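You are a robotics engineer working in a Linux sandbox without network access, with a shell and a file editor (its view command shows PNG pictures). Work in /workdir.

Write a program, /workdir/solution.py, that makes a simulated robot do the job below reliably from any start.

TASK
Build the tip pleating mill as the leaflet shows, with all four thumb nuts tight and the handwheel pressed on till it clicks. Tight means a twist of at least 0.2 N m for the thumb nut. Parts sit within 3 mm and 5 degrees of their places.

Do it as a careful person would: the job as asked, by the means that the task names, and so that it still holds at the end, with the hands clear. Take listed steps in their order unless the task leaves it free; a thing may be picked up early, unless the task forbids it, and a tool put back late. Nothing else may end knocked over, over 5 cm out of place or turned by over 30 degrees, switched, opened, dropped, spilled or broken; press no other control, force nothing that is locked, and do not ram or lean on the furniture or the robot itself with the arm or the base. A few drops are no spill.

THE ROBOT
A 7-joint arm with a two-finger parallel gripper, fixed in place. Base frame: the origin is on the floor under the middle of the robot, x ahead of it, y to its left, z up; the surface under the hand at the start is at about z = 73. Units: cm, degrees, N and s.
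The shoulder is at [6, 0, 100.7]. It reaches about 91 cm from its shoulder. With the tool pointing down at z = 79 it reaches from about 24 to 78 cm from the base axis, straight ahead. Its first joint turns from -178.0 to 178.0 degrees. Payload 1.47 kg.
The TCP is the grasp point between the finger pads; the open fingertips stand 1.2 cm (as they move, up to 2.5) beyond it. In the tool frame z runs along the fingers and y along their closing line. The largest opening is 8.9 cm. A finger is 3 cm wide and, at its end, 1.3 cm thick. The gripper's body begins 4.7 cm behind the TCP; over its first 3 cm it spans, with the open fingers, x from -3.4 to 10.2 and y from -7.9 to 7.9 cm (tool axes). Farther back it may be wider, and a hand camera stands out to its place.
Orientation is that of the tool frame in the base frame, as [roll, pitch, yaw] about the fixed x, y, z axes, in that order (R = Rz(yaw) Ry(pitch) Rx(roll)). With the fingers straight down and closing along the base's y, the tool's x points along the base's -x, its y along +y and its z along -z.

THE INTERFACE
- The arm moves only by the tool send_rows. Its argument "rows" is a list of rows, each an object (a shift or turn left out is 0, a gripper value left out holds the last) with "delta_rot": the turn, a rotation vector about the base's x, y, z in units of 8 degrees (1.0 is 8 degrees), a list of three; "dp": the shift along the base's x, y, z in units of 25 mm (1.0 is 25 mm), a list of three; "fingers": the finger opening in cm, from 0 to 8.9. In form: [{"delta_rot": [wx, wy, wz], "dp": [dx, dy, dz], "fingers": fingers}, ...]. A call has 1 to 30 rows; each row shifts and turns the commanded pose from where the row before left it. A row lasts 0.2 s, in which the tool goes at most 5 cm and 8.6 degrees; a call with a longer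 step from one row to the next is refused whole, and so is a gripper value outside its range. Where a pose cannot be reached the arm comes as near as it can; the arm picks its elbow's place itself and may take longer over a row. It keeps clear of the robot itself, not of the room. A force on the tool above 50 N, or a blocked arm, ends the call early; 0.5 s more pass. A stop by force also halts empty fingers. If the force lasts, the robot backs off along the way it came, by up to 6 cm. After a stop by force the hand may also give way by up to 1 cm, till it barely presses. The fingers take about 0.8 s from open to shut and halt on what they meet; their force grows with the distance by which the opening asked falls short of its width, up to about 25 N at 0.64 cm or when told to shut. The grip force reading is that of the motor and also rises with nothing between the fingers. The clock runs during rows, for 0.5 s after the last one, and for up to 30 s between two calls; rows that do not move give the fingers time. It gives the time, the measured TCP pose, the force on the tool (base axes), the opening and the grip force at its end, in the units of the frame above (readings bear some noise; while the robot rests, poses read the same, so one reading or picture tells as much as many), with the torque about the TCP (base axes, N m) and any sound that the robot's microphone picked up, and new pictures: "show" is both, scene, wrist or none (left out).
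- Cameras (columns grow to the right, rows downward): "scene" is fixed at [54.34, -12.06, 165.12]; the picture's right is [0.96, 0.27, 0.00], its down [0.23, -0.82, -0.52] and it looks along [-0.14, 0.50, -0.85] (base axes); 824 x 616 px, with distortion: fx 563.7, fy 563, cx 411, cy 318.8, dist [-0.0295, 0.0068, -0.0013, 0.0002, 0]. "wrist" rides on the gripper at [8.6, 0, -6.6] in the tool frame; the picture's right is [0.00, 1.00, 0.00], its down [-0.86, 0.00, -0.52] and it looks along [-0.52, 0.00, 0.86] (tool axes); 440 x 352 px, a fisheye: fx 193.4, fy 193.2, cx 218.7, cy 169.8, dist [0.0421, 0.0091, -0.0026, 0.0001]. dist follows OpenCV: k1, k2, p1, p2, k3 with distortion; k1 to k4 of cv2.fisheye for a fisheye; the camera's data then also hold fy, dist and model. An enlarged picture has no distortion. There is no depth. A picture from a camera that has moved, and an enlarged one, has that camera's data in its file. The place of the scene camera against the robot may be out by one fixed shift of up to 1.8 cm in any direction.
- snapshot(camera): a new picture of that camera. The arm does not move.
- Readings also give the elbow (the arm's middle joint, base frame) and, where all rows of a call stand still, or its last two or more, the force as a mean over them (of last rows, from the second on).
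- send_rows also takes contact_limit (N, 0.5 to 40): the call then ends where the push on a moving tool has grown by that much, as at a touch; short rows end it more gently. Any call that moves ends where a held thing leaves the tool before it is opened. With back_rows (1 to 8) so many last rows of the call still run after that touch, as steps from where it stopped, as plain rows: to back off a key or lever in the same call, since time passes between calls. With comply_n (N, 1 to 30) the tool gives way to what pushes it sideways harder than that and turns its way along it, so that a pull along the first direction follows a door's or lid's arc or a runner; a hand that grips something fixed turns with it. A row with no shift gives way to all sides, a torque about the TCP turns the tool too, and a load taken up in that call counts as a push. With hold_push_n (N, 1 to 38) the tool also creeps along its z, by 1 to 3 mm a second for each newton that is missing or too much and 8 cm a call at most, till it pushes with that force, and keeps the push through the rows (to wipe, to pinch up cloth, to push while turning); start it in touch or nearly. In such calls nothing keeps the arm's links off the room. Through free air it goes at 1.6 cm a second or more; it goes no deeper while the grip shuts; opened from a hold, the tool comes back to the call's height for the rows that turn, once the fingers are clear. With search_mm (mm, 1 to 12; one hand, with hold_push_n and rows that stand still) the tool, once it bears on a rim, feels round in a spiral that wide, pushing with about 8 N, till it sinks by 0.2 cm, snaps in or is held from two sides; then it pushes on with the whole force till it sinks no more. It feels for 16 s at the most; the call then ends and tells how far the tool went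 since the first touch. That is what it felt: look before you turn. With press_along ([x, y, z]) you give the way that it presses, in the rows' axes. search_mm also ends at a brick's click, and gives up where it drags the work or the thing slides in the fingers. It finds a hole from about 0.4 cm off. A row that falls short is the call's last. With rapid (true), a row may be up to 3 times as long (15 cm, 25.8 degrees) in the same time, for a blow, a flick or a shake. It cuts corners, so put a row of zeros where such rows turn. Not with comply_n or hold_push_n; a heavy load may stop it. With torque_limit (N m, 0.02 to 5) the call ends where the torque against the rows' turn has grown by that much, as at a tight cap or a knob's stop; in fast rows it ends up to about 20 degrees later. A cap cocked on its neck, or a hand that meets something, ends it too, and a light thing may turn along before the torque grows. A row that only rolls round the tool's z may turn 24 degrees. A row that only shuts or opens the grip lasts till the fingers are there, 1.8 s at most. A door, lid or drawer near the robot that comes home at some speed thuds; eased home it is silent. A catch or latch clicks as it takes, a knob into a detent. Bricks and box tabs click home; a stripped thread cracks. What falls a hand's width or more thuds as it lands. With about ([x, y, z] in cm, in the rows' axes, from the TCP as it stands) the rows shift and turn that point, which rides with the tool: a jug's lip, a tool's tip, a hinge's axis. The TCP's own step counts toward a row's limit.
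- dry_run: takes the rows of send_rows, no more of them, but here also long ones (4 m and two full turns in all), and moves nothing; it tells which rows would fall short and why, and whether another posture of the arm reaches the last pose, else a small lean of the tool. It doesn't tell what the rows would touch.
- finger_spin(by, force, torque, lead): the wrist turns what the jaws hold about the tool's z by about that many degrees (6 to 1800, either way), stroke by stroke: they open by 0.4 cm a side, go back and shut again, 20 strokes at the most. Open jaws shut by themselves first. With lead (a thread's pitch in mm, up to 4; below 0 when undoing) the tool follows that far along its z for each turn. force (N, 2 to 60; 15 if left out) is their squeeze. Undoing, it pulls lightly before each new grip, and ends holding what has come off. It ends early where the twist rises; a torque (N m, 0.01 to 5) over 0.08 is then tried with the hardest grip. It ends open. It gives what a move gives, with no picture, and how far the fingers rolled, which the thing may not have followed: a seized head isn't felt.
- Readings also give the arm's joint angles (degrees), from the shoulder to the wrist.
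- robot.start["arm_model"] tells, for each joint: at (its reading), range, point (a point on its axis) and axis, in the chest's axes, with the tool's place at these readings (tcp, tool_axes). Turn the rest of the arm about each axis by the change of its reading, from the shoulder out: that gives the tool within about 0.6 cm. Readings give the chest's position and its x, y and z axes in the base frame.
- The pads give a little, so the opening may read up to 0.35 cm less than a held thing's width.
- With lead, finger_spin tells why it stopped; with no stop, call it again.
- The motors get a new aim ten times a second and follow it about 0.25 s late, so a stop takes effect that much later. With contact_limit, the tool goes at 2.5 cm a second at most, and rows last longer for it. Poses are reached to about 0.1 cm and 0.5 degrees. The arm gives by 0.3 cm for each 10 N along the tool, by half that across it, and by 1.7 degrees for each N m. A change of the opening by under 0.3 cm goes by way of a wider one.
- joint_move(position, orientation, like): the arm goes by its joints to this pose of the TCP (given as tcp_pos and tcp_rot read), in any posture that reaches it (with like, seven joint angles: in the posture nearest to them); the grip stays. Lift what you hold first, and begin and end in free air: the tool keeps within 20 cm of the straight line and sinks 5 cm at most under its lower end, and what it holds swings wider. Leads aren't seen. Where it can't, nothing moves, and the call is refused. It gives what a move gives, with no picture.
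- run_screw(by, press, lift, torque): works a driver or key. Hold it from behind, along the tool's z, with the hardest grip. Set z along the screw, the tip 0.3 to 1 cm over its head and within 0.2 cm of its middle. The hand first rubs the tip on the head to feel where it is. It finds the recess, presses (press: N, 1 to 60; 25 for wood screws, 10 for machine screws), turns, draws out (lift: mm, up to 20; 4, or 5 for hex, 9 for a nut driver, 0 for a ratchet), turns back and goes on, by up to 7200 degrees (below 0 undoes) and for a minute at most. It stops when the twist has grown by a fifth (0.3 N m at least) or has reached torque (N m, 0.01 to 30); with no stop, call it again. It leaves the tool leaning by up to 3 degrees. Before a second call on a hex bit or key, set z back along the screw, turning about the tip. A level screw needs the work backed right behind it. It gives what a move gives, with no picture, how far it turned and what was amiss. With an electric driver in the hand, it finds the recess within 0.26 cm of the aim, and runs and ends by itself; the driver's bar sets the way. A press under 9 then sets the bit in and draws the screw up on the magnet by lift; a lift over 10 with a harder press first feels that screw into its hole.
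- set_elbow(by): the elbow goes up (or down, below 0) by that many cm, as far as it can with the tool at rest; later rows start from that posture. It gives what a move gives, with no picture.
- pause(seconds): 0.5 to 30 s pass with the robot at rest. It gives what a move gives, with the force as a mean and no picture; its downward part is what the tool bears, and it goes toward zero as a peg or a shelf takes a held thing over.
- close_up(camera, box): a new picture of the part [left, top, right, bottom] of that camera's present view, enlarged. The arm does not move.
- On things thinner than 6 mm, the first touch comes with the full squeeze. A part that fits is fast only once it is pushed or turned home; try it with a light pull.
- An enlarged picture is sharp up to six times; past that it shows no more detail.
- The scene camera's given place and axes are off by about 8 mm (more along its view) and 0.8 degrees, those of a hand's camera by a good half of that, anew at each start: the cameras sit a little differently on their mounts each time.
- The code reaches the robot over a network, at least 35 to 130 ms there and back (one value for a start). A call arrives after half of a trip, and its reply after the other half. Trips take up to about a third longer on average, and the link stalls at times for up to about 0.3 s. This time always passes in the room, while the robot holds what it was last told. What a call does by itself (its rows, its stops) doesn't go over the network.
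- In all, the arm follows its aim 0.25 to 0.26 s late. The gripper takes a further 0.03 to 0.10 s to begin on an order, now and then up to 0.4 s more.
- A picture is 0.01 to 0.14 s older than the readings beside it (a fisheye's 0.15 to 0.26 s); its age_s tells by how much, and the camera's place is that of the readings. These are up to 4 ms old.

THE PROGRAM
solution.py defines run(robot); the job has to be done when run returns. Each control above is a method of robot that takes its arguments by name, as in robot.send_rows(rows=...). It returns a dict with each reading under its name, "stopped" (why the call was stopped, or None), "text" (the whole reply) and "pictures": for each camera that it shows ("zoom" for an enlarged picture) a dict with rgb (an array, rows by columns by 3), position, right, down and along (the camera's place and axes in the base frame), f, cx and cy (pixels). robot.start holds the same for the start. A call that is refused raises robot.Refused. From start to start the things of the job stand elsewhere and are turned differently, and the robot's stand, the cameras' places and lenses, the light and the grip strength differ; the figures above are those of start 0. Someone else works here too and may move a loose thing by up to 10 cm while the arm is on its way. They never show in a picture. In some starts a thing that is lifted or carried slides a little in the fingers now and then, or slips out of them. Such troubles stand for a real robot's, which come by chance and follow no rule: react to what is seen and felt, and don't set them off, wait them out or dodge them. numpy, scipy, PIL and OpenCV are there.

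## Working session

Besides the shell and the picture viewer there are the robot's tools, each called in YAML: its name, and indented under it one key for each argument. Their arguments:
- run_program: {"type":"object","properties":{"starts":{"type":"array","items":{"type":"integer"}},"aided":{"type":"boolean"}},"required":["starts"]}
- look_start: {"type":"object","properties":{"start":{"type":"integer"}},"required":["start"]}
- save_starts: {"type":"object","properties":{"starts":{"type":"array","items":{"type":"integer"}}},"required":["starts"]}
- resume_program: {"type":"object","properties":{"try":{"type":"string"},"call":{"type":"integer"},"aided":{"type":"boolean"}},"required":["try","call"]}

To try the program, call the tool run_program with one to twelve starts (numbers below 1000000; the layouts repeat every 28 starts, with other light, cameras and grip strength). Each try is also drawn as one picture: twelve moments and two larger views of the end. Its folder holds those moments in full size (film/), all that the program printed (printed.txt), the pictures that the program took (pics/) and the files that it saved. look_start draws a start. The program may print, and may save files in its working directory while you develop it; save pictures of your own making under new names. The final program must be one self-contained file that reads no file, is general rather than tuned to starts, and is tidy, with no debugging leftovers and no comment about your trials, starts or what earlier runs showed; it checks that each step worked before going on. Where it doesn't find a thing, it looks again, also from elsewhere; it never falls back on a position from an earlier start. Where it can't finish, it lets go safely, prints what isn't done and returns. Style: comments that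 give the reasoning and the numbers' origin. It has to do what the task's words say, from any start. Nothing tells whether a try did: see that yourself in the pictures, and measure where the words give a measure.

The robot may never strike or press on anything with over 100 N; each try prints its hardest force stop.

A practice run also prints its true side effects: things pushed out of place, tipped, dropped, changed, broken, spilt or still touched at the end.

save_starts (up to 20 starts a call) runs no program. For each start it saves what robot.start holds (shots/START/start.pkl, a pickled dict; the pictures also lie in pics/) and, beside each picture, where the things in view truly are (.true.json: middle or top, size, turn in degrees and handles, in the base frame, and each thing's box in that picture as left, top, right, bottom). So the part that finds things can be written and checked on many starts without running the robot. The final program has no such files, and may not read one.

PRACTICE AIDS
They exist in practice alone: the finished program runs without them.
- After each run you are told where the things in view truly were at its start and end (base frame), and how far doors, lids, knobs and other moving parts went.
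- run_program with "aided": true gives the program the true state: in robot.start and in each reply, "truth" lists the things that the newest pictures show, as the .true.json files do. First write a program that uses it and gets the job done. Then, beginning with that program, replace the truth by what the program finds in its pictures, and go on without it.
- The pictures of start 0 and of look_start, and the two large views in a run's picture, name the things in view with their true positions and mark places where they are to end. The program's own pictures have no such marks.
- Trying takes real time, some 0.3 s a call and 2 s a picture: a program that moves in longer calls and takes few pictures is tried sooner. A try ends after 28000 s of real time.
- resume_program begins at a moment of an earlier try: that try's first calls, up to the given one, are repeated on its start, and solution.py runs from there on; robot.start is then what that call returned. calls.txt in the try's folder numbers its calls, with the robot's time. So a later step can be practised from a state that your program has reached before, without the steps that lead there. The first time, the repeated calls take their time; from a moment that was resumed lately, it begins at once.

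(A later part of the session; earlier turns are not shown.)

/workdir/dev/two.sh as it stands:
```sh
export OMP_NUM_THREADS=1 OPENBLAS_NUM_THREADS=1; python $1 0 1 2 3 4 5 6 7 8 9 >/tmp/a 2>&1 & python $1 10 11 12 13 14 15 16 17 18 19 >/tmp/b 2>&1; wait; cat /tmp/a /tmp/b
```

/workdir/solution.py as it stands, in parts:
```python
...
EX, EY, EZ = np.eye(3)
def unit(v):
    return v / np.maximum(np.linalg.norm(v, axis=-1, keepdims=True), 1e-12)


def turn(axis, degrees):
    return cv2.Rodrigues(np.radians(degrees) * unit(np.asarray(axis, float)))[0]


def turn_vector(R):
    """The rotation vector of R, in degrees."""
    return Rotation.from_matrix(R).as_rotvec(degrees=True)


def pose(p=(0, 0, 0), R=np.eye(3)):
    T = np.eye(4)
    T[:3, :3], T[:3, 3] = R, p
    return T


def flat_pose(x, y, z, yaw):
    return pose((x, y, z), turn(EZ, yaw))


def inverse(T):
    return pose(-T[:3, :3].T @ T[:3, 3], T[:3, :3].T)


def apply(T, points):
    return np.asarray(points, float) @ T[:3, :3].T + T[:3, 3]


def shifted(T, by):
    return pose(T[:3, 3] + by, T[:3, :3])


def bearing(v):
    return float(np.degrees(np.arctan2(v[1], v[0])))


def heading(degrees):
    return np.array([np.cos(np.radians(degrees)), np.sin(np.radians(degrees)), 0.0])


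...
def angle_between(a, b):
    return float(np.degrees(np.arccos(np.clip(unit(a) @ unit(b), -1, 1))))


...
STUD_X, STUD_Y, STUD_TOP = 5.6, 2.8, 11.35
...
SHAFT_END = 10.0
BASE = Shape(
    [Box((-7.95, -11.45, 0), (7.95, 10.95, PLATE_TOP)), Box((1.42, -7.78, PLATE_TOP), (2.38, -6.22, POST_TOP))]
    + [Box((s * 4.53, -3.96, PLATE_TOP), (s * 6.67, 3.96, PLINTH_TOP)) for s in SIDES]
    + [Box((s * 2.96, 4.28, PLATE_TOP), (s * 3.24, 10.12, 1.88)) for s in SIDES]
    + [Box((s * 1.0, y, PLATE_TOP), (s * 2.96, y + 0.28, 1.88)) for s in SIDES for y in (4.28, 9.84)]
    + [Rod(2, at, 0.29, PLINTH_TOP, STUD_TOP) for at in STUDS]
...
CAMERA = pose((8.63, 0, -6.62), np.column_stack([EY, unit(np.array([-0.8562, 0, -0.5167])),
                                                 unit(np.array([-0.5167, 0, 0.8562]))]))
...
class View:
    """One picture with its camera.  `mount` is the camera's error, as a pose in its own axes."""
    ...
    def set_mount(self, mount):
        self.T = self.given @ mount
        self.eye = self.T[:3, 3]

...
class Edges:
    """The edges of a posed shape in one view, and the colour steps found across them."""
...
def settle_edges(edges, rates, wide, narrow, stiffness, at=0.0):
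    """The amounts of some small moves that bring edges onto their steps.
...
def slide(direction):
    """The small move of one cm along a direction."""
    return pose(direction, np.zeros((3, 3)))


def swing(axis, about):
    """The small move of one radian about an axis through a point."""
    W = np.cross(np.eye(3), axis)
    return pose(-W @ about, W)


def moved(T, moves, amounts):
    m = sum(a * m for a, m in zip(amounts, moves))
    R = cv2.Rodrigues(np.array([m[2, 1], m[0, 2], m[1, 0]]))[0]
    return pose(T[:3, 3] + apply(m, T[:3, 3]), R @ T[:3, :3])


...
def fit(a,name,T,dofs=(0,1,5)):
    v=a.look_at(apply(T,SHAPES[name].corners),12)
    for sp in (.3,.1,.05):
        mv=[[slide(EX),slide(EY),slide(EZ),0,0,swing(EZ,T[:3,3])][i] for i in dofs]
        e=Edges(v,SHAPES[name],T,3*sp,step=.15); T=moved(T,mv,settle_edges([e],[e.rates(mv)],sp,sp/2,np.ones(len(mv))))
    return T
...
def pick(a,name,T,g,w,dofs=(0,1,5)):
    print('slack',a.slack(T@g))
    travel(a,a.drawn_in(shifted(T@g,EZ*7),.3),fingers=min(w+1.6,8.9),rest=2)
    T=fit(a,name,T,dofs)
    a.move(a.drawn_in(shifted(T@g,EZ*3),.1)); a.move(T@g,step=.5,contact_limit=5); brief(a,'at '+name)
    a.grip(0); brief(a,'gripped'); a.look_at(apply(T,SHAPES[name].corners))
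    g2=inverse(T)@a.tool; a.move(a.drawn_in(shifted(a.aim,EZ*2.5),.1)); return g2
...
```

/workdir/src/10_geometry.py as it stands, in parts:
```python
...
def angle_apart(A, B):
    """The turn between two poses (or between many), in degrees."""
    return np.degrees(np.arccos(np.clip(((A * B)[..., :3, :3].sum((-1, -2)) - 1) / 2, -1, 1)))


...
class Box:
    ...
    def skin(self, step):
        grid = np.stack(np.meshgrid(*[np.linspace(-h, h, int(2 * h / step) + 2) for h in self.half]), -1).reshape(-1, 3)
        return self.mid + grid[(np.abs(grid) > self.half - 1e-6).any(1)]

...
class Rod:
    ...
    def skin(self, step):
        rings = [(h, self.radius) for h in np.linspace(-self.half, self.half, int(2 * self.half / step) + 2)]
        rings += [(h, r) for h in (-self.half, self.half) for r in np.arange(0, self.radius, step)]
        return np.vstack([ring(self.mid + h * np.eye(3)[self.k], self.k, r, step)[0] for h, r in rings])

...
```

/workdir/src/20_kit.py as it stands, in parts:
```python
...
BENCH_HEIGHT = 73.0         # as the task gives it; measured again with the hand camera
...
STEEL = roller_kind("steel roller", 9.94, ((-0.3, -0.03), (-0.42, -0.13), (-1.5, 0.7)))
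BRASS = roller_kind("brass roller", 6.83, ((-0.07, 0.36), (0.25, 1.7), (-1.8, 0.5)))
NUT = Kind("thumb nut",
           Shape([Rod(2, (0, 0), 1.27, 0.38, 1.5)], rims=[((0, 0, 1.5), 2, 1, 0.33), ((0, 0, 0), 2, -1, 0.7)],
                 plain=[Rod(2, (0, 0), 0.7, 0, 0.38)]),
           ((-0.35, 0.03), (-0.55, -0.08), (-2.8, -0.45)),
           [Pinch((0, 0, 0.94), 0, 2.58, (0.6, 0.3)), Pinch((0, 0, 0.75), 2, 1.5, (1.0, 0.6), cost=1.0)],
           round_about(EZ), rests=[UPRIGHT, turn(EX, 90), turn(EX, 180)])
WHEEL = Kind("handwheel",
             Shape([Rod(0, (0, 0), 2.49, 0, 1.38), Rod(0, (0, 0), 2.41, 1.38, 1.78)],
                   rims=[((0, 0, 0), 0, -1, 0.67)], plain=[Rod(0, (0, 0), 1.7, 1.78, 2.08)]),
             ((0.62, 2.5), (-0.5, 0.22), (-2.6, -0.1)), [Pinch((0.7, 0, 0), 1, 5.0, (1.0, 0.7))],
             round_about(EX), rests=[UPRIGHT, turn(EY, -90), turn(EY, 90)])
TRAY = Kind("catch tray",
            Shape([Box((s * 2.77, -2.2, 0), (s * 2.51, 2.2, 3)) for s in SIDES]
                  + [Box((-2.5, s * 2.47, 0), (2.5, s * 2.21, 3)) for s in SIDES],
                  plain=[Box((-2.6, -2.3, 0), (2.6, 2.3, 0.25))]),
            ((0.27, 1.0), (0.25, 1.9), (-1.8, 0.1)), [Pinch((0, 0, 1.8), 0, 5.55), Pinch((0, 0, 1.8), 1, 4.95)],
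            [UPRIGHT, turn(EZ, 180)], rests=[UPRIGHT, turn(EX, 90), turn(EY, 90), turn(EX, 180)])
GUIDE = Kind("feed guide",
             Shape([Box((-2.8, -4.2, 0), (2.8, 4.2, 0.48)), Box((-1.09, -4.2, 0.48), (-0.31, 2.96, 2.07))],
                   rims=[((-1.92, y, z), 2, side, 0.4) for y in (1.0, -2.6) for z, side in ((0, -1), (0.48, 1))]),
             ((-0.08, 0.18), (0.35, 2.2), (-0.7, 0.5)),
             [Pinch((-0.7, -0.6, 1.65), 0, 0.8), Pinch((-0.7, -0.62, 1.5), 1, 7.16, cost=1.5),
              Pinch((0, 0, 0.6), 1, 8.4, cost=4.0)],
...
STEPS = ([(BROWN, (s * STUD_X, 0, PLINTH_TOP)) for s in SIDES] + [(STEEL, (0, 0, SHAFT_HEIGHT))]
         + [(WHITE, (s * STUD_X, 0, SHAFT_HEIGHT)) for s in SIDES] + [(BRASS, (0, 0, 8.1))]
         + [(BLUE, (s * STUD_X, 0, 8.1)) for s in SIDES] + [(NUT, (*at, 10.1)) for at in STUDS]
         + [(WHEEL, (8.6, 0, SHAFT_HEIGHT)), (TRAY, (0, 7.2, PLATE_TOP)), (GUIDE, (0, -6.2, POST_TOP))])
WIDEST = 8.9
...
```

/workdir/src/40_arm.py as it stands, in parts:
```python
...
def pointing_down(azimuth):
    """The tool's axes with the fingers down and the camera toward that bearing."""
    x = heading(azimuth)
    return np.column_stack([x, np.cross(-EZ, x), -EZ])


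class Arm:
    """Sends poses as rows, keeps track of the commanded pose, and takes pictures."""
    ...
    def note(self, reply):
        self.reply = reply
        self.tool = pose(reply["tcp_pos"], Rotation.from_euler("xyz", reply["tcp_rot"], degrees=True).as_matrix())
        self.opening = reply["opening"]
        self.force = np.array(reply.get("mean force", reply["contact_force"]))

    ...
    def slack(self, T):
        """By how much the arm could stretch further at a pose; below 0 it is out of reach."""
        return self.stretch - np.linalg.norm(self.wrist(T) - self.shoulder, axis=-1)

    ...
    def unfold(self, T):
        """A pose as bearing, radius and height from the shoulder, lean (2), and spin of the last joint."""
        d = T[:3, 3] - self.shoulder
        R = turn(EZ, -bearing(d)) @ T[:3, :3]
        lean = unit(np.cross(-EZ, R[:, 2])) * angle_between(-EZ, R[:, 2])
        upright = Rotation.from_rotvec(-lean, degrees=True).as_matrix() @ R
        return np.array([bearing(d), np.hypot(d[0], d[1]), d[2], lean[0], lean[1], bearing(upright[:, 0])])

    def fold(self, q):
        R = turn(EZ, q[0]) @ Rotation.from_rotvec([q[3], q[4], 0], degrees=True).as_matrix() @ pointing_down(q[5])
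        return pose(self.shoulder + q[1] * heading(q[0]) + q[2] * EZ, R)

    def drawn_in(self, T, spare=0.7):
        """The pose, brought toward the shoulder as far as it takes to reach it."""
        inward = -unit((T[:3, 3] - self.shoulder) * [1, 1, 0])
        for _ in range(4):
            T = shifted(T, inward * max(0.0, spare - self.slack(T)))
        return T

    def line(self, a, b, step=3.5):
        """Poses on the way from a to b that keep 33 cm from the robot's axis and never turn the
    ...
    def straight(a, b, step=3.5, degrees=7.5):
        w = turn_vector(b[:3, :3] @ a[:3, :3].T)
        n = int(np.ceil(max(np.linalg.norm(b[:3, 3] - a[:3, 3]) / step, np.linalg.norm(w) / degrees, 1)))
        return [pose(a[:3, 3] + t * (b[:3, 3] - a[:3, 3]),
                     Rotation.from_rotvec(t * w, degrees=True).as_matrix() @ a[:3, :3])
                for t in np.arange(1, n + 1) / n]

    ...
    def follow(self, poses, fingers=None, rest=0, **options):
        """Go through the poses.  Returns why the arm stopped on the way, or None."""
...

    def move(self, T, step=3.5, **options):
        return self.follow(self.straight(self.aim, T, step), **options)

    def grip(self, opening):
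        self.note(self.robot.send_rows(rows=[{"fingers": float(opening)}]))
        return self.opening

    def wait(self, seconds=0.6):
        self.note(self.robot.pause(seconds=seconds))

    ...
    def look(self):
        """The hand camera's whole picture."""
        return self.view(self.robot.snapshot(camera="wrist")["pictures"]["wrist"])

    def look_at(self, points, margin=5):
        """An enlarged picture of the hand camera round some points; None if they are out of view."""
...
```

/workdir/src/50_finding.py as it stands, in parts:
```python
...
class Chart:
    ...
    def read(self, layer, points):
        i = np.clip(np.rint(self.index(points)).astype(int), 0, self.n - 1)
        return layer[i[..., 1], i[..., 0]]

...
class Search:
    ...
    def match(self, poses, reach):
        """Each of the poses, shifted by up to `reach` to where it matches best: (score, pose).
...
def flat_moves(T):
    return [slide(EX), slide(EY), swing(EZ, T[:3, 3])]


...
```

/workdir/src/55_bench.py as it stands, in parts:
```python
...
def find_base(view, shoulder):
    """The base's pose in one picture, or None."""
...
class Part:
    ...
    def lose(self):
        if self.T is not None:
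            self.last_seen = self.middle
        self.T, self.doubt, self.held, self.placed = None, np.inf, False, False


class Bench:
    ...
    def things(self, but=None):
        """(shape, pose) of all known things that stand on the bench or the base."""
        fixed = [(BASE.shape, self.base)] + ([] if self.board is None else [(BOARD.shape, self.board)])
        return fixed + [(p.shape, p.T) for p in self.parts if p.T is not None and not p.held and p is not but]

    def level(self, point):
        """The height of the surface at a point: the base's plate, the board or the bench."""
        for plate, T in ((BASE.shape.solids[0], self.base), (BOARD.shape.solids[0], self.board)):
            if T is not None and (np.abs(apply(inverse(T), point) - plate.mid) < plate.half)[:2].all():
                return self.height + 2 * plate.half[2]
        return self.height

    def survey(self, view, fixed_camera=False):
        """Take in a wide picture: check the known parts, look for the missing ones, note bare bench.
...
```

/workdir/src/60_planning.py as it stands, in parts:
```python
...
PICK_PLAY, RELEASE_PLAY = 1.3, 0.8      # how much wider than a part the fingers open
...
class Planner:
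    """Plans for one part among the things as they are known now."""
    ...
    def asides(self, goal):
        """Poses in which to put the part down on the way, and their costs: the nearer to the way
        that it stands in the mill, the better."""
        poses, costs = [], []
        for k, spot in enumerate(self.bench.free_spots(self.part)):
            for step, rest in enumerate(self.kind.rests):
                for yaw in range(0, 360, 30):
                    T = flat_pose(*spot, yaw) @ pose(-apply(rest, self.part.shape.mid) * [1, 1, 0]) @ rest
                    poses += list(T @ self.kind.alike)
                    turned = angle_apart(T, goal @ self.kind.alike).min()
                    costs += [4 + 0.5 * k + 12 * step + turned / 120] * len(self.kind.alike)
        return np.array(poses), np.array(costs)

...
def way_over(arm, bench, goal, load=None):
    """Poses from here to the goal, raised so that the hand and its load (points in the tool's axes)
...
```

```bash
cd /workdir; timeout 570 sh dev/two.sh dev/p1.py
```

```text
0 21s/6 bro [A r72 w1.8 l15/15 s5.7 c8] bro [A r72 w7.6 l15/15 s6.4 c10] whi [A r76 w7.6 l15/15 s2.7 c8] bra [D r72 w3.0 l15/0 s6.8 c7] blu [D r79 w1.8 l15/15 s0.5 c8] blu [D r55 w1.8 l15/15 s11.1 c8] han [D r74 w5.0 l15/0 s4.0 c3] fee [A r59 w0.8 l0/0 s13.1 c7]
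1 8s/2 bro [D r71 w1.8 l0/0 s1.6 c4] blu [D r60 w7.6 l0/0 s12.0 c4] thu [D r57 w2.6 l0/0 s15.8 c4] cat [D r39 w5.5 l0/0 s33.9 c5] fee [D r38 w0.8 l0/0 s34.4 c5]
2 32s/20 bro [D r51 w1.8 l0/0 s21.5 c4] bro [A r64 w1.8 l30/30 s20.1 c9] whi [D r67 w1.8 l0/0 s5.6 c16] thu [A r82 w2.6 l45/45 s2.8 c11] thu [A r61 w2.6 l15/15 s17.5 c8] fee [D r68 w0.8 l0/0 s4.0 c4]
3 22s/8 whi [A r83 w7.6 l60/60 s0.4 c17] thu [A r76 w2.6 l15/15 s2.7 c6]
4 18s/6 bro [A r75 w7.6 l30/30 s8.2 c12] whi [D r73 w1.8 l15/15 s6.3 c5] blu [D r44 w7.6 l0/0 s28.8 c4] han [D r72 w5.0 l15/0 s6.3 c3] fee [A r77 w7.2 l15/15 s0.9 c10]
5 16s/9 blu [D r64 w1.8 l0/0 s8.9 c5] fee [A r83 w7.2 l45/45 s1.5 c15]
6 23s/8 blu [D r50 w7.6 l0/0 s22.7 c4] thu [A r70 w2.6 l15/15 s7.5 c9] han [D r72 w5.0 l15/0 s5.5 c3]
7 9s/2 bro [D r36 w1.8 l0/0 s36.1 c4]
8 11s/2 bro [A r79 w7.6 l30/30 s3.2 c11] thu [A r76 w2.6 l15/15 s2.7 c6]
9 17s/6 blu [D r75 w7.6 l15/15 s1.7 c6] thu [A r80 w2.6 l30/30 s0.9 c9]
10 13s/3 bro [A r68 w7.6 l15/15 s10.6 c10] bro [A r73 w1.8 l15/15 s0.9 c8] whi [A r49 w7.6 l0/0 s23.0 c7] thu [D r68 w2.6 l0/0 s4.9 c5] fee [D r63 w0.8 l0/0 s9.3 c4]
11 9s/2 whi [D r64 w1.8 l0/0 s8.5 c9] han [D r72 w5.0 l15/0 s4.6 c3]
12 13s/3 bro [D r58 w1.8 l0/0 s14.9 c5] han [D r72 w5.0 l15/0 s4.6 c3] cat [A r55 w5.0 l15/15 s15.6 c6]
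13 13s/3 whi [A r82 w1.8 l30/30 s2.2 c8] blu [D r75 w7.6 l15/15 s2.2 c6] blu [D r75 w7.6 l15/15 s4.0 c6] thu [A r80 w2.6 l30/30 s2.1 c10]
14 15s/5 bro [D r54 w1.8 l0/0 s18.9 c4] whi [A r70 w1.8 l30/30 s14.4 c8] blu [D r43 w1.8 l0/0 s29.8 c4] thu [A r77 w2.6 l15/15 s1.9 c6] han [D r73 w5.0 l15/0 s4.0 c3] cat [A r36 w5.5 l15/15 s42.6 c6]
15 18s/5 bro [D r72 w1.8 l0/0 s0.8 c5] bro [D r73 w1.8 l0/0 s0.5 c6] thu [A r86 w2.6 l45/45 s1.7 c11] han [A r79 w5.0 l30/30 s1.1 c8]
16 14s/5 bro [D r48 w1.8 l0/0 s24.5 c4] whi [A r83 w7.6 l45/45 s1.9 c13] blu [D r73 w1.8 l15/15 s7.1 c7] thu [A r84 w2.6 l45/45 s1.9 c15] han [D r75 w5.0 l15/0 s2.3 c3]
17 20s/5 whi [D r67 w1.8 l0/0 s6.4 c5] bra [D r73 w3.0 l15/0 s4.8 c4] blu [D r69 w1.8 l15/15 s9.6 c8] han [A r79 w5.0 l21/15 s1.5 c8] fee [A r58 w0.8 l0/0 s13.7 c6]
18 10s/2 han [D r70 w5.0 l15/0 s6.5 c3] fee [A r56 w0.8 l0/0 s15.8 c6]
19 38s/25 whi [D r65 w1.8 l0/0 s8.5 c4] thu [A r37 w2.6 l30/30 s45.5 c10] fee [A r79 w7.2 l15/15 s0.6 c11]
```

```bash
cd /workdir; grep -E "press|before|spin|down" runs/010_start0/printed.txt | cut -c1-420
```

```text
down want z 6.87 [ 5.64 -0.03 13.14] [-0.  0. -0.] time: 21.0;contact_force: [0.6, -0.4, -1.4];ft_torque: [0.01, 0.01, 0.02];opening: 1.81;finger_force: 24.5;stopped in row 8: the force on the tool changed by as much as was asked; the commanded pose now lies on the row's line, as far along as the tool got | stopped in row 8: the force on the tool changed by as much as was asked; the commanded pose now lies on the row
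down want z 6.87 [-5.61  0.07  6.91] [ 0.  0. -0.] time: 40.1;contact_force: [-0.6, -0.6, 2.5];ft_torque: [-0.1, 0.11, 0.03];opening: 1.81;finger_force: 24.9 | None
down want z 6.79 [0.09 0.01 6.68] [ 0.2 -0.3 -0.1] time: 58.0;contact_force: [-0.1, -0.3, -0.8];ft_torque: [-0.01, 0.05, -0.09];opening: 2.92;finger_force: 25.2 | None
down want z 9.12 [5.62 0.08 9.12] [-0. -0.  0.] time: 79.3;contact_force: [-1.4, -0.8, 5.6];ft_torque: [-0.09, 0.1, 0.03];opening: 1.8;finger_force: 25.3 | None
down want z 11.62 [ 5.65  0.04 11.63] [-0.  0.  0.] time: 96.3;contact_force: [-0.8, -0.7, 3.7];ft_torque: [-0.09, 0.0, -0.04];opening: 1.79;finger_force: 24.4 | None
down want z 12.96 [ 5.64 -2.83 13.41] [0. 0. 0.] time: 111.6;contact_force: [0.2, 0.7, 0.5];ft_torque: [0.02, 0.02, -0.01];opening: 2.58;finger_force: 24.9;stopped in row 6: the force on the tool changed by as much as was asked; the commanded pose now lies on the row's line, as far along as the tool got | stopped in row 6: the force on the tool changed by as much as was asked; the commanded pose now lies on the row's
spin [ 5.66 -2.77 13.24] [  0.3  -0.3 179.8] time: 152.6;contact_force: [-0.1, 0.4, -0.3];mean force: [0.0, 0.17, 0.08];ft_torque: [-0.01, 0.0, 0.0];opening: 3.88;finger_force: 0.0;fingers rolled: 720.0;strokes: 5 | None
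spin [ 5.67 -2.81 13.03] [ 0.   1.4 -0.7] time: 210.3;contact_force: [-0.3, 0.9, 0.9];mean force: [-0.26, 0.08, 0.26];ft_torque: [0.04, 0.0, 0.01];opening: 3.88;finger_force: 0.2;fingers rolled: 720.0;strokes: 6 | None
spin [ 5.7  -2.79 12.76] [ 0.2  2.  -0.8] time: 259.9;contact_force: [1.1, 0.2, -0.2];mean force: [-0.11, 0.3, 0.14];ft_torque: [0.01, -0.02, 0.02];opening: 3.92;finger_force: 0.0;fingers rolled: 720.0;strokes: 6 | None
spin [ 5.69 -2.8  12.79] [ 0.6  1.5 25.2] time: 273.3;contact_force: [0.5, 0.3, 0.6];mean force: [-0.19, 0.15, 0.07];ft_torque: [0.03, 0.01, 0.02];opening: 3.87;finger_force: 0.2;fingers rolled: 27.0;strokes: 2;stopped: the twist at the wrist rose to the torque asked for | the twist at the wrist rose to the torque asked for
before [11.72 -0.07  6.82] [ 0.2  0.2 -0.1] time: 289.6;contact_force: [0.4, -0.1, -0.4];mean force: [0.19, -0.06, -1.27];ft_torque: [0.02, 0.01, 0.01];opening: 5.02;finger_force: 25.0 | None
press 5 [ 9.63 -0.03  6.82] [-0. -0.  0.] time: 294.2;contact_force: [0.9, 0.0, 0.6];ft_torque: [-0.03, -0.02, -0.03];opening: 5.02;finger_force: 24.8;heard: snap;stopped in row 18: the force on the tool changed by as much as was asked; the commanded pose now lies on the row's line, as far along as the tool got | stopped in row 18: the force on the tool changed by as much as was asked; the commanded pose now lies on 
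press 10 [ 9.62 -0.03  6.83] [ 0.  0. -0.] time: 295.5;contact_force: [3.8, -4.8, 1.8];ft_torque: [-0.01, 0.02, 0.14];opening: 5.02;finger_force: 24.6 | None
press 20 [ 9.61 -0.02  6.82] [ 0. -0.  0.] time: 296.8;contact_force: [6.5, -9.3, 1.9];ft_torque: [-0.13, -0.06, 0.11];opening: 5.02;finger_force: 24.8 | None
press 30 [ 9.6  -0.    6.82] [0. 0. 0.] time: 298.1;contact_force: [7.6, -11.2, 2.3];ft_torque: [-0.13, -0.16, 0.12];opening: 5.02;finger_force: 24.5 | None
```

```bash
cd /workdir; cat > src/65_looking.py <<'E'


# ----------------------------------------------------------------------------
# Looking round
# ----------------------------------------------------------------------------
class Unfinished(Exception):
    """The job can't go on."""


def six_moves(T):
    return [slide(T[:3, i]) for i in range(3)] + [swing(T[:3, i], T[:3, 3]) for i in range(3)]


def free_height_moves(T):
    return flat_moves(T) + [slide(EZ)]


def viewpoint(arm, target, distance, spin, lean=(0, 0)):
    """A tool pose from which the hand camera sees a point, 16 degrees off the tool's z and so clear of the fingers."""
    R = arm.fold([bearing(target - arm.shoulder), 0, 0, *lean, spin])[:3, :3]
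    eye = target - distance * R @ turn(EY, -16) @ EZ
    return arm.drawn_in(pose(eye - R @ CAMERA[:3, 3], R))


def calibrate(views, base):
    """Fit the base's pose and the hand camera's mounting error to views from several sides.

    The error turns with the hand and the base doesn't, which tells them apart.
    Returns both, and the least support among the views.
    """
    mount, at = np.eye(4), np.zeros(10)
    # Expected errors: any for the base, 0.3 cm for the bench's height, 0.5 cm and 0.6 degrees for the mount.
    stiffness = 1 / np.array([3, 3, 0.1, 0.3] + [0.5] * 3 + [0.01] * 3) ** 2
    for spread in (1.0, 0.6, 0.3, 0.15, 0.08, 0.04, 0.04):
        edges = [e for e in (Edges(v, BASE.shape, base, 3 * spread) for v in views) if e.count >= 8]
        moves = free_height_moves(base)
        rates = [np.hstack([e.rates(moves), -e.rates(six_moves(e.view.T))]) for e in edges]
        x = settle_edges(edges, rates, spread, spread / 2, stiffness, at)
        base, mount, at = moved(base, moves, x[:4]), mount @ moved(np.eye(4), six_moves(np.eye(4)), x[4:]), at + x
        for view in views:
            view.set_mount(mount)
    return base, mount, min(e.support() for e in edges)


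class Lookout:
    """Finds the base, calibrates the hand camera on it, and keeps the picture of the bench up to date."""

    def __init__(self, arm):
        self.arm, self.robot = arm, arm.robot
        self.bench = None
        self.scene_mount = None

    def go(self, T, **options):
        """Take the empty hand to a pose over everything.  False if it didn't get there."""
        arm = self.arm
        poses = way_over(arm, self.bench, T) if self.bench else [arm.drawn_in(P) for P in arm.line(arm.aim, T)]
        return not arm.follow(poses, rest=2, **options) and arm.is_at(T)

    def first_sight(self):
        """The base's rough pose, from the fixed camera or else from a sweep with the hand camera."""
        arm = self.arm
        base = find_base(View(self.robot.start["pictures"]["scene"]), arm.shoulder)
        start = bearing(arm.tool[:3, 3] - arm.shoulder)
        for offset in (0, -35, 35, -70, 70, -105):
            if base is not None:
                break
            target = (arm.shoulder + 52 * heading(start + offset)) * [1, 1, 0] + BENCH_HEIGHT * EZ
            self.go(viewpoint(arm, target, 45, 90), fingers=WIDEST)
            base = find_base(arm.look(), arm.shoulder)
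        if base is None:
            raise Unfinished("the mill's base is not to be seen")
        return base

    def begin(self):
        arm, base = self.arm, self.first_sight()
        first = 1 if arm.spin(arm.tool) > 0 else -1
        wide, close = [], []
        # Spins of 110 degrees either way show the mount's error across the tool, leans its error along it.
        for spin, lean in ((110 * first, (25, 0)), (0, (0, -28)), (-110 * first, (-25, 0)), (-20 * first, (0, 10)),
                           (60 * first, (0, 0)), (140 * first, (0, 0))):
            self.go(viewpoint(arm, apply(base, 4 * EZ), 33, spin, lean), fingers=WIDEST)
            wide.append(arm.look())
            if not close:
                seen = find_base(wide[-1], arm.shoulder)
                if seen is None:
                    continue
                base = seen
            close.append(arm.look_at(apply(base, BASE.shape.corners), 10) or wide[-1])
            if len(close) >= 4:
                fitted, arm.mount, support = calibrate(close, base)
                if support > 0.35:
                    break
        else:
            raise Unfinished("the hand camera can't make out the mill's base")
        self.bench = Bench(fitted, arm.shoulder)
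        self.survey_scene()
        for view in wide:
            view.set_mount(arm.mount)
            self.bench.survey(view)
        self.seek(self.bench.parts, 4)

    def survey_scene(self):
        """Take in the fixed camera's picture, moved so that the base is where the hand camera found it."""
        first = self.scene_mount is None
        view = View((self.robot.start if first else self.robot.snapshot(camera="scene"))["pictures"]["scene"])
        if first:
            seen = find_base(view, self.arm.shoulder)
            agrees = seen is not None and np.abs(seen - self.bench.base).max() < 8 and angle_apart(seen, self.bench.base) < 8
            self.scene_mount = inverse(view.T) @ self.bench.base @ inverse(seen) @ view.T if agrees else np.eye(4)
        view.set_mount(self.scene_mount)
        self.bench.survey(view, fixed_camera=True)

    def seek(self, parts, most=99, enough=all):
        """Look from one place after another till the parts are found."""
        arm, bench = self.arm, self.bench
        places = [(p.last_seen, 26, None) for p in parts if p.T is None and p.last_seen is not None]
        places += [(P, 24, 0 if abs(arm.spin(arm.tool)) > 50 else 100) for P, _, _ in places]
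        places += [(apply(bench.base, (x, y, 0)), 38, spin) for spin in (-70, 70)
                   for x, y in ((-28, 4), (28, 4), (0, 10), (-14, -8), (14, -8), (-45, 12), (45, 12))]
        for k, (target, distance, spin) in enumerate(places[:most]):
            if enough(p.T is not None for p in parts):
                return
            spin = np.clip(arm.spin(arm.tool), -120, 120) if spin is None else spin
            radius = np.hypot(*(target - arm.shoulder)[:2])
            self.go(viewpoint(arm, target, distance, spin, (0, -np.clip(2 * (radius - 62), 0, 35))), fingers=WIDEST)
            bench.survey(arm.look())
            if k % 3 == 0 and not enough(p.T is not None for p in parts):
                self.survey_scene()

    def examine(self, part):
        """Look round from where the hand is, then closely at the part.  False if it isn't there."""
        arm, bench, expected = self.arm, self.bench, part.middle
        bench.survey(arm.look())
        if part.T is None or np.linalg.norm(part.middle - expected) > 3:
            return False
        view = arm.look_at(apply(part.T, part.shape.corners), 12)
        if view is None:
            return False
        # From afar a part may have been taken the wrong way round, or a roller by the wrong rib.
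        starts = [part.T]
        if part.kind in (STEEL, WHEEL, GUIDE, TRAY):
            starts.append(moved(part.T, [swing(EZ, part.middle)], [np.pi / 2 if part.kind is TRAY else np.pi]))
        if part.kind in (STEEL, BRASS):
            starts = [T @ pose(x * EX) for T in starts for x in (0, -0.5, 0.5, -1, 1)]
        on_bench = bench.level(part.middle) == bench.height
        moves = flat_moves if on_bench else free_height_moves
        T, support = max((fit([view], part.shape, T, 0.3, moves, screens=bench.things(part)) for T in starts),
                         key=lambda f: f[1])
        if support < 0.25:
            part.lose()
            part.fell = True
            return False
        part.T, part.doubt = T, 0.03
        return True
E
cat > src/70_job.py <<'E'


# ----------------------------------------------------------------------------
# The job
# ----------------------------------------------------------------------------
class Slipped(Exception):
    """The part has left the fingers."""


class Job:
    TOUCH = 5.0             # N; the force reading's noise is 0.5 N
    TWIST = 0.3             # N m; the task asks for 0.2 at least

    def __init__(self, robot):
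        self.robot, self.arm = robot, Arm(robot)
        self.lookout = Lookout(self.arm)
        self.bench = None
        self.part = self.in_hand = self.width = None    # the held part, its pose in the tool's axes, its width
        self.steps_done = 0

    def run(self):
        self.lookout.begin()
        self.bench = self.lookout.bench
        for kind, at in STEPS:
            self.install(kind, self.bench.base @ pose(at))
            self.steps_done += 1

    def install(self, kind, goal):
        """Bring one part of a kind to its place, whatever comes between."""
        for _ in range(12):
            part = self.choose(kind, goal)
            plan = self.approach(part, goal)
            if plan is None or not self.take(part, plan):
                continue
            try:
                if not plan.final:
                    self.put_aside(plan.goal)
                elif self.put_in(plan.goal):
                    return
            except Slipped:
                self.after_slip()
        raise Unfinished(f"a {kind.name} would not go into its place")

    def choose(self, kind, goal):
        """Of the parts of a kind that are left, the one that was already handled, else the nearest."""
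        left = [p for p in self.bench.parts if p.kind is kind and not p.placed]
        if any(p.T is None for p in left):
            self.lookout.seek(left, 3)
            self.lookout.seek(left, enough=any)
        left = [p for p in left if p.T is not None]
        if not left:
            raise Unfinished(f"a {kind.name} is not to be found")
        return min(left, key=lambda p: (not (p.fell or p.set_aside), np.linalg.norm(p.middle - goal[:3, 3])))

    # ---- taking a part up

    def approach(self, part, goal):
        """Hover 7 cm short of a grasp that was planned on a fresh, close look.  None if the part has gone."""
        arm = self.arm
        plan = Planner(arm, self.bench, part).plan(goal)
        for _ in range(3):
            if plan is None:
                # Seen from nearer by, there may be a way after all.
                self.lookout.look_down_on(part.middle)
            else:
                hover = arm.drawn_in(plan.pick @ pose(-7 * EZ), 0.3)
                if not self.lookout.go(hover, fingers=min(plan.width + PICK_PLAY, WIDEST)):
                    return None
            if not self.lookout.examine(part):
                return None
            old, plan = plan, Planner(arm, self.bench, part).plan(goal)
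            if old and plan and old.width == plan.width and angle_apart(old.pick, plan.pick) < 20 \
                    and np.linalg.norm(old.pick[:3, 3] - plan.pick[:3, 3]) < 2.5:
                return plan
        return None

    def take(self, part, plan):
        arm = self.arm
        hover = arm.drawn_in(plan.pick @ pose(-6.5 * EZ), 0.3)
        way_in = [arm.drawn_in(T, 0.2) for T in arm.straight(hover, plan.pick, 0.5)]
        arm.follow(arm.straight(arm.aim, hover) + way_in, rest=1, contact_limit=self.TOUCH)
        # The pads give, so the opening reads up to 0.35 cm short.
        if arm.is_at(plan.pick) and -0.4 < arm.grip(0) - plan.width < 0.3:
            middle = apply(inverse(arm.tool), apply(part.T @ inverse(part.T) @ plan.pick, (0, 0, 0)))
            # The fingers centre the part and square it up; along their pads it stays where it was.
            self.in_hand = pose(middle * [1, 0, 1]) @ inverse(plan.pick) @ part.T
            self.part, self.width, part.held = part, plan.width, True
            return True
        arm.grip(min(plan.width + PICK_PLAY, WIDEST))
        arm.move(hover)
        part.doubt = 1.0
        return False

    # ---- carrying it

    def move_held(self, poses, **options):
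        stopped = self.arm.follow(poses, **options)
        if self.arm.opening < self.width - 0.45:
            raise Slipped
        return stopped

    def tool_for(self, T):
        """The tool's pose that gives the held part the pose T."""
        return T @ inverse(self.in_hand)

    def carry(self, T):
        arm = self.arm
        if arm.tool[2, 3] < self.bench.height + 12:
            self.move_held(arm.straight(arm.aim, arm.drawn_in(shifted(arm.aim, 2 * EZ), 0.2), 0.7))
        load = apply(self.in_hand, self.part.shape.skin(1.0))
        self.move_held(way_over(arm, self.bench, arm.drawn_in(self.tool_for(T), 0.3), load), rest=2)

    def check_hold(self):
        """See how the part lies in the fingers.  True if it has slid since the last look."""
        arm, shape = self.arm, self.part.shape
        view = arm.look_at(apply(arm.tool @ self.in_hand, shape.corners), 15)
        tool, pads = view.tool, apply(view.tool, (0, 0, 1.5))

        def moves(_):
            return [slide(tool[:3, i]) for i in range(3)] + [swing(tool[:3, 1], pads)]

        expected = tool @ self.in_hand
        T, support = fit([view], shape, expected, 0.25, moves)
        if support < 0.45:
            starts = [moved(expected, moves(None), (x, 0, z, np.radians(a)))
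                      for x in (0, -0.5, 0.5) for z in (0, 0.5) for a in (0, -8, 8)]
            wide, more = max((fit([view], shape, S, 0.3, moves) for S in starts), key=lambda f: f[1])
            if more > support + 0.03:
                T, support = wide, more
        # The fit itself is good to about 0.1 cm; within that, the pose taken on the bench is the better one.
        slid = support > 0.25 and np.linalg.norm(apply(T, shape.corners) - apply(expected, shape.corners), axis=1).max() > 0.17
        if slid:
            self.in_hand = inverse(tool) @ T
        return slid

    def let_go(self):
        """Open a little, draw back along the fingers, and note where the part was left."""
        arm, part = self.arm, self.part
        part.T, part.doubt, part.held, self.part = arm.tool @ self.in_hand, 0.3, False, None
        arm.grip(min(self.width + RELEASE_PLAY, WIDEST))
        self.draw_back()

    def draw_back(self):
        arm = self.arm
        arm.follow([arm.drawn_in(T, 0.2) for T in arm.straight(arm.aim, arm.aim @ pose(-7 * EZ), 1.5)], rest=2)

    def after_slip(self):
        part, self.part = self.part, None
        part.T = self.arm.tool @ self.in_hand
        part.lose()
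        part.last_seen[2], part.fell, part.set_aside = self.bench.height, True, 0

    def put_aside(self, T):
        arm, part = self.arm, self.part
        self.carry(shifted(T, 2.5 * EZ))
        self.check_hold()
        self.move_held(arm.straight(arm.aim, self.tool_for(shifted(T, 1.5 * EZ))))
        self.move_held(arm.straight(arm.aim, self.tool_for(shifted(T, -0.5 * EZ)), 0.25), contact_limit=self.TOUCH)
        self.let_go()
        part.T[2], part.set_aside = T[2], part.set_aside + 1

    # ---- putting it in

    def push(self, T, way, force):
        """Move the part along a way till it bears at the pose T.  Returns how far it stayed short.

        Where it rubs on a stud, the hand yields to the sideways force (the arm gives 0.015 cm a newton).
        """
        arm, target, short = self.arm, self.tool_for(T), np.inf
        for _ in range(6):
            before = short
            self.move_held(arm.straight(arm.aim, shifted(target, 0.25 * way), 0.4), contact_limit=force)
            short = (target[:3, 3] - arm.tool[:3, 3]) @ way
            if short < 0.15 or short > before - 0.1:
                break
            arm.wait()
            target = shifted(target, 0.015 * (arm.force - (arm.force @ way) * way))
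            force += 3
        return short

    def put_in(self, goal):
        """Fit the held part at its goal.  False if it has to be taken up again."""
        arm, part = self.arm, self.part
        kind, mill = part.kind, self.bench.base
        over_studs = self.bench.height + STUD_TOP + 1.0 - apply(goal, part.shape.corners)[:, 2].min()
        # The handwheel comes down 0.8 cm off the shaft's end, wherever the roller's play has left that.
        outward = mill[:3, 0] * (SHAFT_END + 1.0 - apply(inverse(mill), goal[:3, 3])[0]) * (kind is WHEEL)
        entry = shifted(goal, over_studs * EZ + outward)
        self.carry(entry)
        # Where a look doesn't tell why it won't go, it is tried a little to each side.
        for nudge in ((0, 0), (0, 0), (0.15, 0), (-0.15, 0), (0, 0.15), (0, -0.15)):
            self.check_hold()
            aside = mill[:3, :3] @ ((0, *nudge) if kind is WHEEL else (*nudge, 0))
            self.move_held(arm.straight(arm.aim, self.tool_for(shifted(entry, aside))), rest=1)
            if kind is WHEEL:
                seated = self.press_on(shifted(goal, aside), outward)
            else:
                # A nut stops where its thread meets the stud's, 0.55 cm above the block.
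                seated = self.push(shifted(goal, aside + 0.55 * EZ * (kind is NUT)), -EZ, 8) < 0.2
            if seated:
                break
            self.move_held(arm.straight(arm.aim, self.tool_for(entry), 1.0), rest=2, contact_limit=20)
        else:
            self.put_aside(flat_pose(*self.bench.free_spots_near(part, goal)[0], 0) @ kind.rests[0])
            return False
        if kind is NUT:
            self.tighten(goal)
        else:
            self.let_go()
        return self.confirm(part, goal)

    def press_on(self, goal, outward):
        """Lower the handwheel beside the shaft and press it on till it clicks."""
        arm, way = self.arm, -unit(outward)
        if self.move_held(arm.straight(arm.aim, self.tool_for(shifted(goal, outward)), 0.5), rest=2, contact_limit=self.TOUCH):
            return False
        for force in (8, 15, 25):
            self.move_held(arm.straight(arm.aim, self.tool_for(shifted(goal, way * (0.3 + force / 20))), 0.2), contact_limit=force)
            if arm.heard("snap") or arm.heard("click"):
                # The press has pushed the roller to the end of its play; bring it back to the middle.
                self.move_held(arm.straight(arm.aim, self.tool_for(goal), 0.1), rest=1, contact_limit=self.TOUCH)
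                return True
            if (self.tool_for(goal)[:3, 3] - arm.tool[:3, 3]) @ way > 1.0:
                break
        self.move_held(arm.straight(arm.aim, self.tool_for(shifted(goal, outward)), 0.5), contact_limit=15)
        return False

    def tighten(self, goal):
        """Run the nut down till the twist rises.  The hand is set upright over the stud before each spell."""
        arm, part = self.arm, self.part
        part.T, part.held, self.part = goal, False, None
        for _ in range(8):
            arm.spin_fingers(by=720, force=15, torque=self.TWIST, lead=1.0)
            if arm.reply["stopped"]:
                break
            arm.move(pose((*goal[:2, 3], arm.tool[2, 3]), pointing_down(bearing(arm.tool[:3, 0]))), rest=1)
        part.tight = "torque asked" in (arm.reply["stopped"] or "")
        self.draw_back()

    def confirm(self, part, goal):
        """Look whether the part sits in its place."""
        arm, bench = self.arm, self.bench
        view = arm.look_at(apply(goal, part.shape.corners), 12)
        T, support = fit([view], part.shape, goal, 0.25, free_height_moves, screens=bench.things(part))
        part.T, part.placed = goal, True
        return True

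    def withdraw(self):
        """Take the hand well clear of everything."""
        arm = self.arm
        q = arm.unfold(arm.aim)
        arm.move(arm.drawn_in(shifted(arm.aim, max(0, BENCH_HEIGHT + 30 - arm.aim[2, 3]) * EZ)), contact_limit=15)
        arm.follow(arm.line(arm.aim, arm.fold([q[0], 36, 8, 0, 0, np.clip(q[5], -90, 90)])))


def run(robot):
    job = Job(robot)
    try:
        job.run()
    except Unfinished as reason:
        print(f"Not done: {reason}. Still to fit:", ", ".join(kind.name for kind, _ in STEPS[job.steps_done:]))
    job.withdraw()
E
python - <<'E'
s=open('/workdir/src/40_arm.py').read()
s=s.replace('''    def move(self, T, step''','''    def is_at(self, T):
        return np.linalg.norm(self.tool[:3, 3] - T[:3, 3]) < 0.3 and angle_apart(self.tool, T) < 2

    def heard(self, sound):
        return any(line.startswith("heard") and sound in line for line in self.reply["text"].splitlines())

    def move(self, T, step''')
s=s.replace('''    def wait(self, seconds''','''    def spin_fingers(self, **arguments):
        self.note(self.robot.finger_spin(**arguments))
        self.aim = self.tool.copy()

    def wait(self, seconds''')
open('/workdir/src/40_arm.py','w').write(s)
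s=open('/workdir/src/65_looking.py').read()
s=s.replace('''            spin = np.clip(arm.spin(arm.tool), -120, 120) if spin is None else spin
            radius = np.hypot(*(target - arm.shoulder)[:2])
            self.go(viewpoint(arm, target, distance, spin, (0, -np.clip(2 * (radius - 62), 0, 35))), fingers=WIDEST)
''','''            self.look_down_on(target, distance, spin)
''').replace('''    def seek(self, parts''','''    def look_down_on(self, target, distance=24, spin=None):
        """Bring the hand camera over a point; the hand leans out to far ones."""
        arm = self.arm
        spin = np.clip(arm.spin(arm.tool), -120, 120) if spin is None else spin
        lean = np.clip(2 * (np.hypot(*(target - arm.shoulder)[:2]) - 62), 0, 35)
        self.go(viewpoint(arm, target, distance, spin, (0, -lean)), fingers=WIDEST)

    def seek(self, parts''')
open('/workdir/src/65_looking.py','w').write(s)
s=open('/workdir/src/70_job.py').read()
s=s.replace("middle = apply(inverse(arm.tool), apply(part.T @ inverse(part.T) @ plan.pick, (0, 0, 0)))","middle = apply(inverse(arm.tool), plan.pick[:3, 3])")
open('/workdir/src/70_job.py','w').write(s)
s=open('/workdir/src/60_planning.py').read()
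s=s.replace("        poses, costs = [], []\n        for k, spot","        poses, costs = [], []\n        extra = 10 if self.kind in (STEEL, BRASS, WHEEL) else 4       # those may roll\n        for k, spot").replace("[4 + 0.5 * k","[extra + 0.5 * k")
open('/workdir/src/60_planning.py','w').write(s)
E
cat > dev/hooks.py <<'E'

# ================= development hooks (not part of the final program) =================
import time as _time, traceback as _tb, pickle as _pk, re as _re
np.set_printoptions(precision=2, suppress=True, linewidth=200)
_S = dict(n=0, truth=None, job=None, fits=[])
_LOG = open('log.txt', 'w')
def _say(*a):
    j = _S['job']
    print('[%d %.0fs]' % (_S['n'], j.arm.reply['time'] if j else 0), *a, file=_LOG, flush=True)
def _loud(*a):
    _say('!!', *a); _S.setdefault('loud', []).append(' '.join(str(x) for x in ('[%d]' % _S['n'],) + a))
class _Spy:
    def __init__(s, r): s._r, s.start = r, r.start; s.Refused = r.Refused
    def __getattr__(s, k):
        f = getattr(s._r, k)
        def g(**kw):
            _S['n'] += 1
            r = f(**kw)
            if r.get('truth'): _S['truth'] = r['truth']
            t = r.get('text', '')
            odd = [l[:110] for l in t.split('\n') if l and not _re.match('chest|elbow|joint|tcp_|time|contact_f|ft_t|opening|finger_f|mean f', l)]
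            if odd and k not in ('snapshot', 'close_up'):
                _say('   ', k, odd, 'F', r.get('contact_force'), 'o', r.get('opening'))
            return r
        return g
def _mill(T):
    j = _S['job']; b = j.lookout.bench
    return apply(inverse(b.base), T[:3, 3]) if b else T[:3, 3]
def _wrap(cls, name, after=None, before=None):
    f = getattr(cls, name) if isinstance(cls, type) else globals()[name]
    def g(*a, **k):
        pre = before(*a, **k) if before else None
        r = f(*a, **k)
        if after: after(r, pre, *a, **k)
        return r
    if isinstance(cls, type): setattr(cls, name, g)
    else: globals()[name] = g
_NAMES = {'brown bearing block': 'brown block', 'white bearing block': 'white block', 'blue bearing block': 'blue block'}
def _true(kind, T):
    t = _S['truth']
    if not t: return ''
    t = t if isinstance(t, list) else t.get('things', t)
    if isinstance(t, dict): t = [x for v in t.values() for x in (v if isinstance(v, list) else v.get('things', []))]
    c = [x for x in t if _NAMES.get(x['name'], x['name']) == kind.name]
    if not c: return 'true:unseen'
    m = apply(T, kind.shape.mid); x = min(c, key=lambda x: np.linalg.norm(x['centre'] - m))
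    return 'true-est %s tilt %s' % (x['centre'] - m, x['tilt'])
_wrap(None, 'fit', lambda r, p, *a, **k: _S['fits'].append(r))
_wrap(None, 'calibrate', lambda r, p, *a: _say('calib base', r[0][:3, 3], '%.2f' % bearing(r[0][:, 0]), 'mount', r[1][:3, 3], turn_vector(r[1][:3, :3]), 'sup %.2f' % r[2]))
def _sv(r, pre, b, view, fixed_camera=False):
    ch = []
    for p, T in zip(b.parts, pre[0]):
        if T is None and p.T is not None: ch.append('+%s%s' % (p.kind.name[:5], _mill(p.T).round(0)[:2]))
        elif T is not None and p.T is None: ch.append('-%s%s' % (p.kind.name[:5], _mill(T).round(0)[:2]))
        elif T is not None and np.linalg.norm(apply(T, p.shape.mid) - p.middle) > 1.5: ch.append('%s%s>%s' % (p.kind.name[:5], _mill(T).round(0)[:2], _mill(p.T).round(0)[:2]))
    miss = [p.kind.name for p in b.parts if p.T is None]
    if len(ch) > 8: ch = [len(ch)]
    if ch or miss: (_say if len(ch) == 1 and not isinstance(ch[0], str) and not miss else _loud)('survey', 'scene' if fixed_camera else 'wrist', *ch, 'missing', miss if miss else '-', '%.1fs' % (_time.process_time() - pre[1]))
_wrap(Bench, 'survey', _sv, lambda b, *a, **k: ([p.T for p in b.parts], _time.process_time()))
def _pl(r, t, P, goal):
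    if r is None: return _loud('NO PLAN', P.kind.name, _mill(P.part.T))
    _say('plan', P.kind.name, _mill(P.part.T).round(1), 'direct' if r.final else 'aside%s' % _mill(r.goal).round(0), 'w%.1f lean %.0f spin %.0f slack %.1f cost %.1f (%.1fs)' % (r.width, angle_between(r.pick[:3, 2], -EZ), P.arm.spin(r.pick), P.arm.slack(r.pick), r.cost, _time.process_time() - t))
_wrap(Planner, 'plan', _pl, lambda *a: _time.process_time())
_wrap(Lookout, 'examine', lambda r, T, L, p: (_say if r else _loud)('examine', p.kind.name, r, *(('sup %.2f' % max([f[1] for f in _S['fits'] if f[0] is p.T] or [-1]), 'moved', p.middle - apply(T, p.shape.mid), _true(p.kind, p.T)) if r else ())), lambda L, p: p.T)
_wrap(Lookout, 'go', lambda r, _, L, T, **k: r or _loud('GO FAILED', _mill(L.arm.tool), _mill(T), L.arm.reply['joint angles']))
_wrap(Job, 'take', lambda r, _, J, p, pl: (_say if r else _loud)('take', p.kind.name, r, 'o', J.arm.opening, 'J7 %.0f/%.0f' % (J.arm.reply['joint angles'][6], -J.arm.spin(J.arm.tool)), 'off', apply(inverse(J.arm.tool), pl.pick[:3, 3])))
def _ch(r, pre, J):
    T, s = max(_S['fits'], key=lambda f: f[1]); D = inverse(J.arm.tool) @ T; m = J.part.shape.mid
    (_loud if r else _say)('hold', J.part.kind.name, 'SLID' if r else '', 'sup %.2f' % s, 'd', apply(D, m) - apply(pre, m), 'rot', turn_vector(D[:3, :3] @ pre[:3, :3].T).round(1), _true(J.part.kind, J.arm.tool @ J.in_hand))
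_wrap(Job, 'check_hold', _ch, lambda J: (_S['fits'].clear(), J.in_hand)[1])
_wrap(Job, 'push', lambda r, _, J, *a: (_say if r < .2 else _loud)('push', J.part.kind.name, 'short %.2f' % r, 'F', J.arm.force))
_wrap(Job, 'press_on', lambda r, _, J, *a: (_say if r else _loud)('press', r, _mill(J.arm.tool @ J.in_hand)))
_wrap(Job, 'after_slip', None, lambda J: _loud('SLIP', J.part.kind.name, _mill(J.arm.tool), 'o', J.arm.opening))
_wrap(Job, 'confirm', lambda r, _, J, p, g: (_say if r else _loud)('confirm', p.kind.name, r, 'sup %.2f' % _S['fits'][-1][1], J.bench.base[:3, :3].T @ (_S['fits'][-1][0][:3, 3] - g[:3, 3]), _true(p.kind, g)))
_wrap(Job, '__init__', lambda r, _, J, robot: _S.update(job=J))
_run = run
def run(robot):
    t = _time.time()
    try: _run(_Spy(robot))
    except Exception:
        _loud(_tb.format_exc()[-700:])
    print('\n'.join(l[:170] if 'line' not in l else l for l in _S.get('loud', [])[-14:]))
    print('steps', _S['job'].steps_done, 'calls', _S['n'], 'real %.0f cpu %.0f' % (_time.time() - t, _time.process_time()))
E
cat > build.sh <<'E'
cd /workdir; if [ "$1" = final ]; then cat src/*.py > solution.py; else cat src/*.py dev/hooks.py > solution.py; fi; python -m py_compile solution.py
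E
sh build.sh
```

```text
(no output)
```

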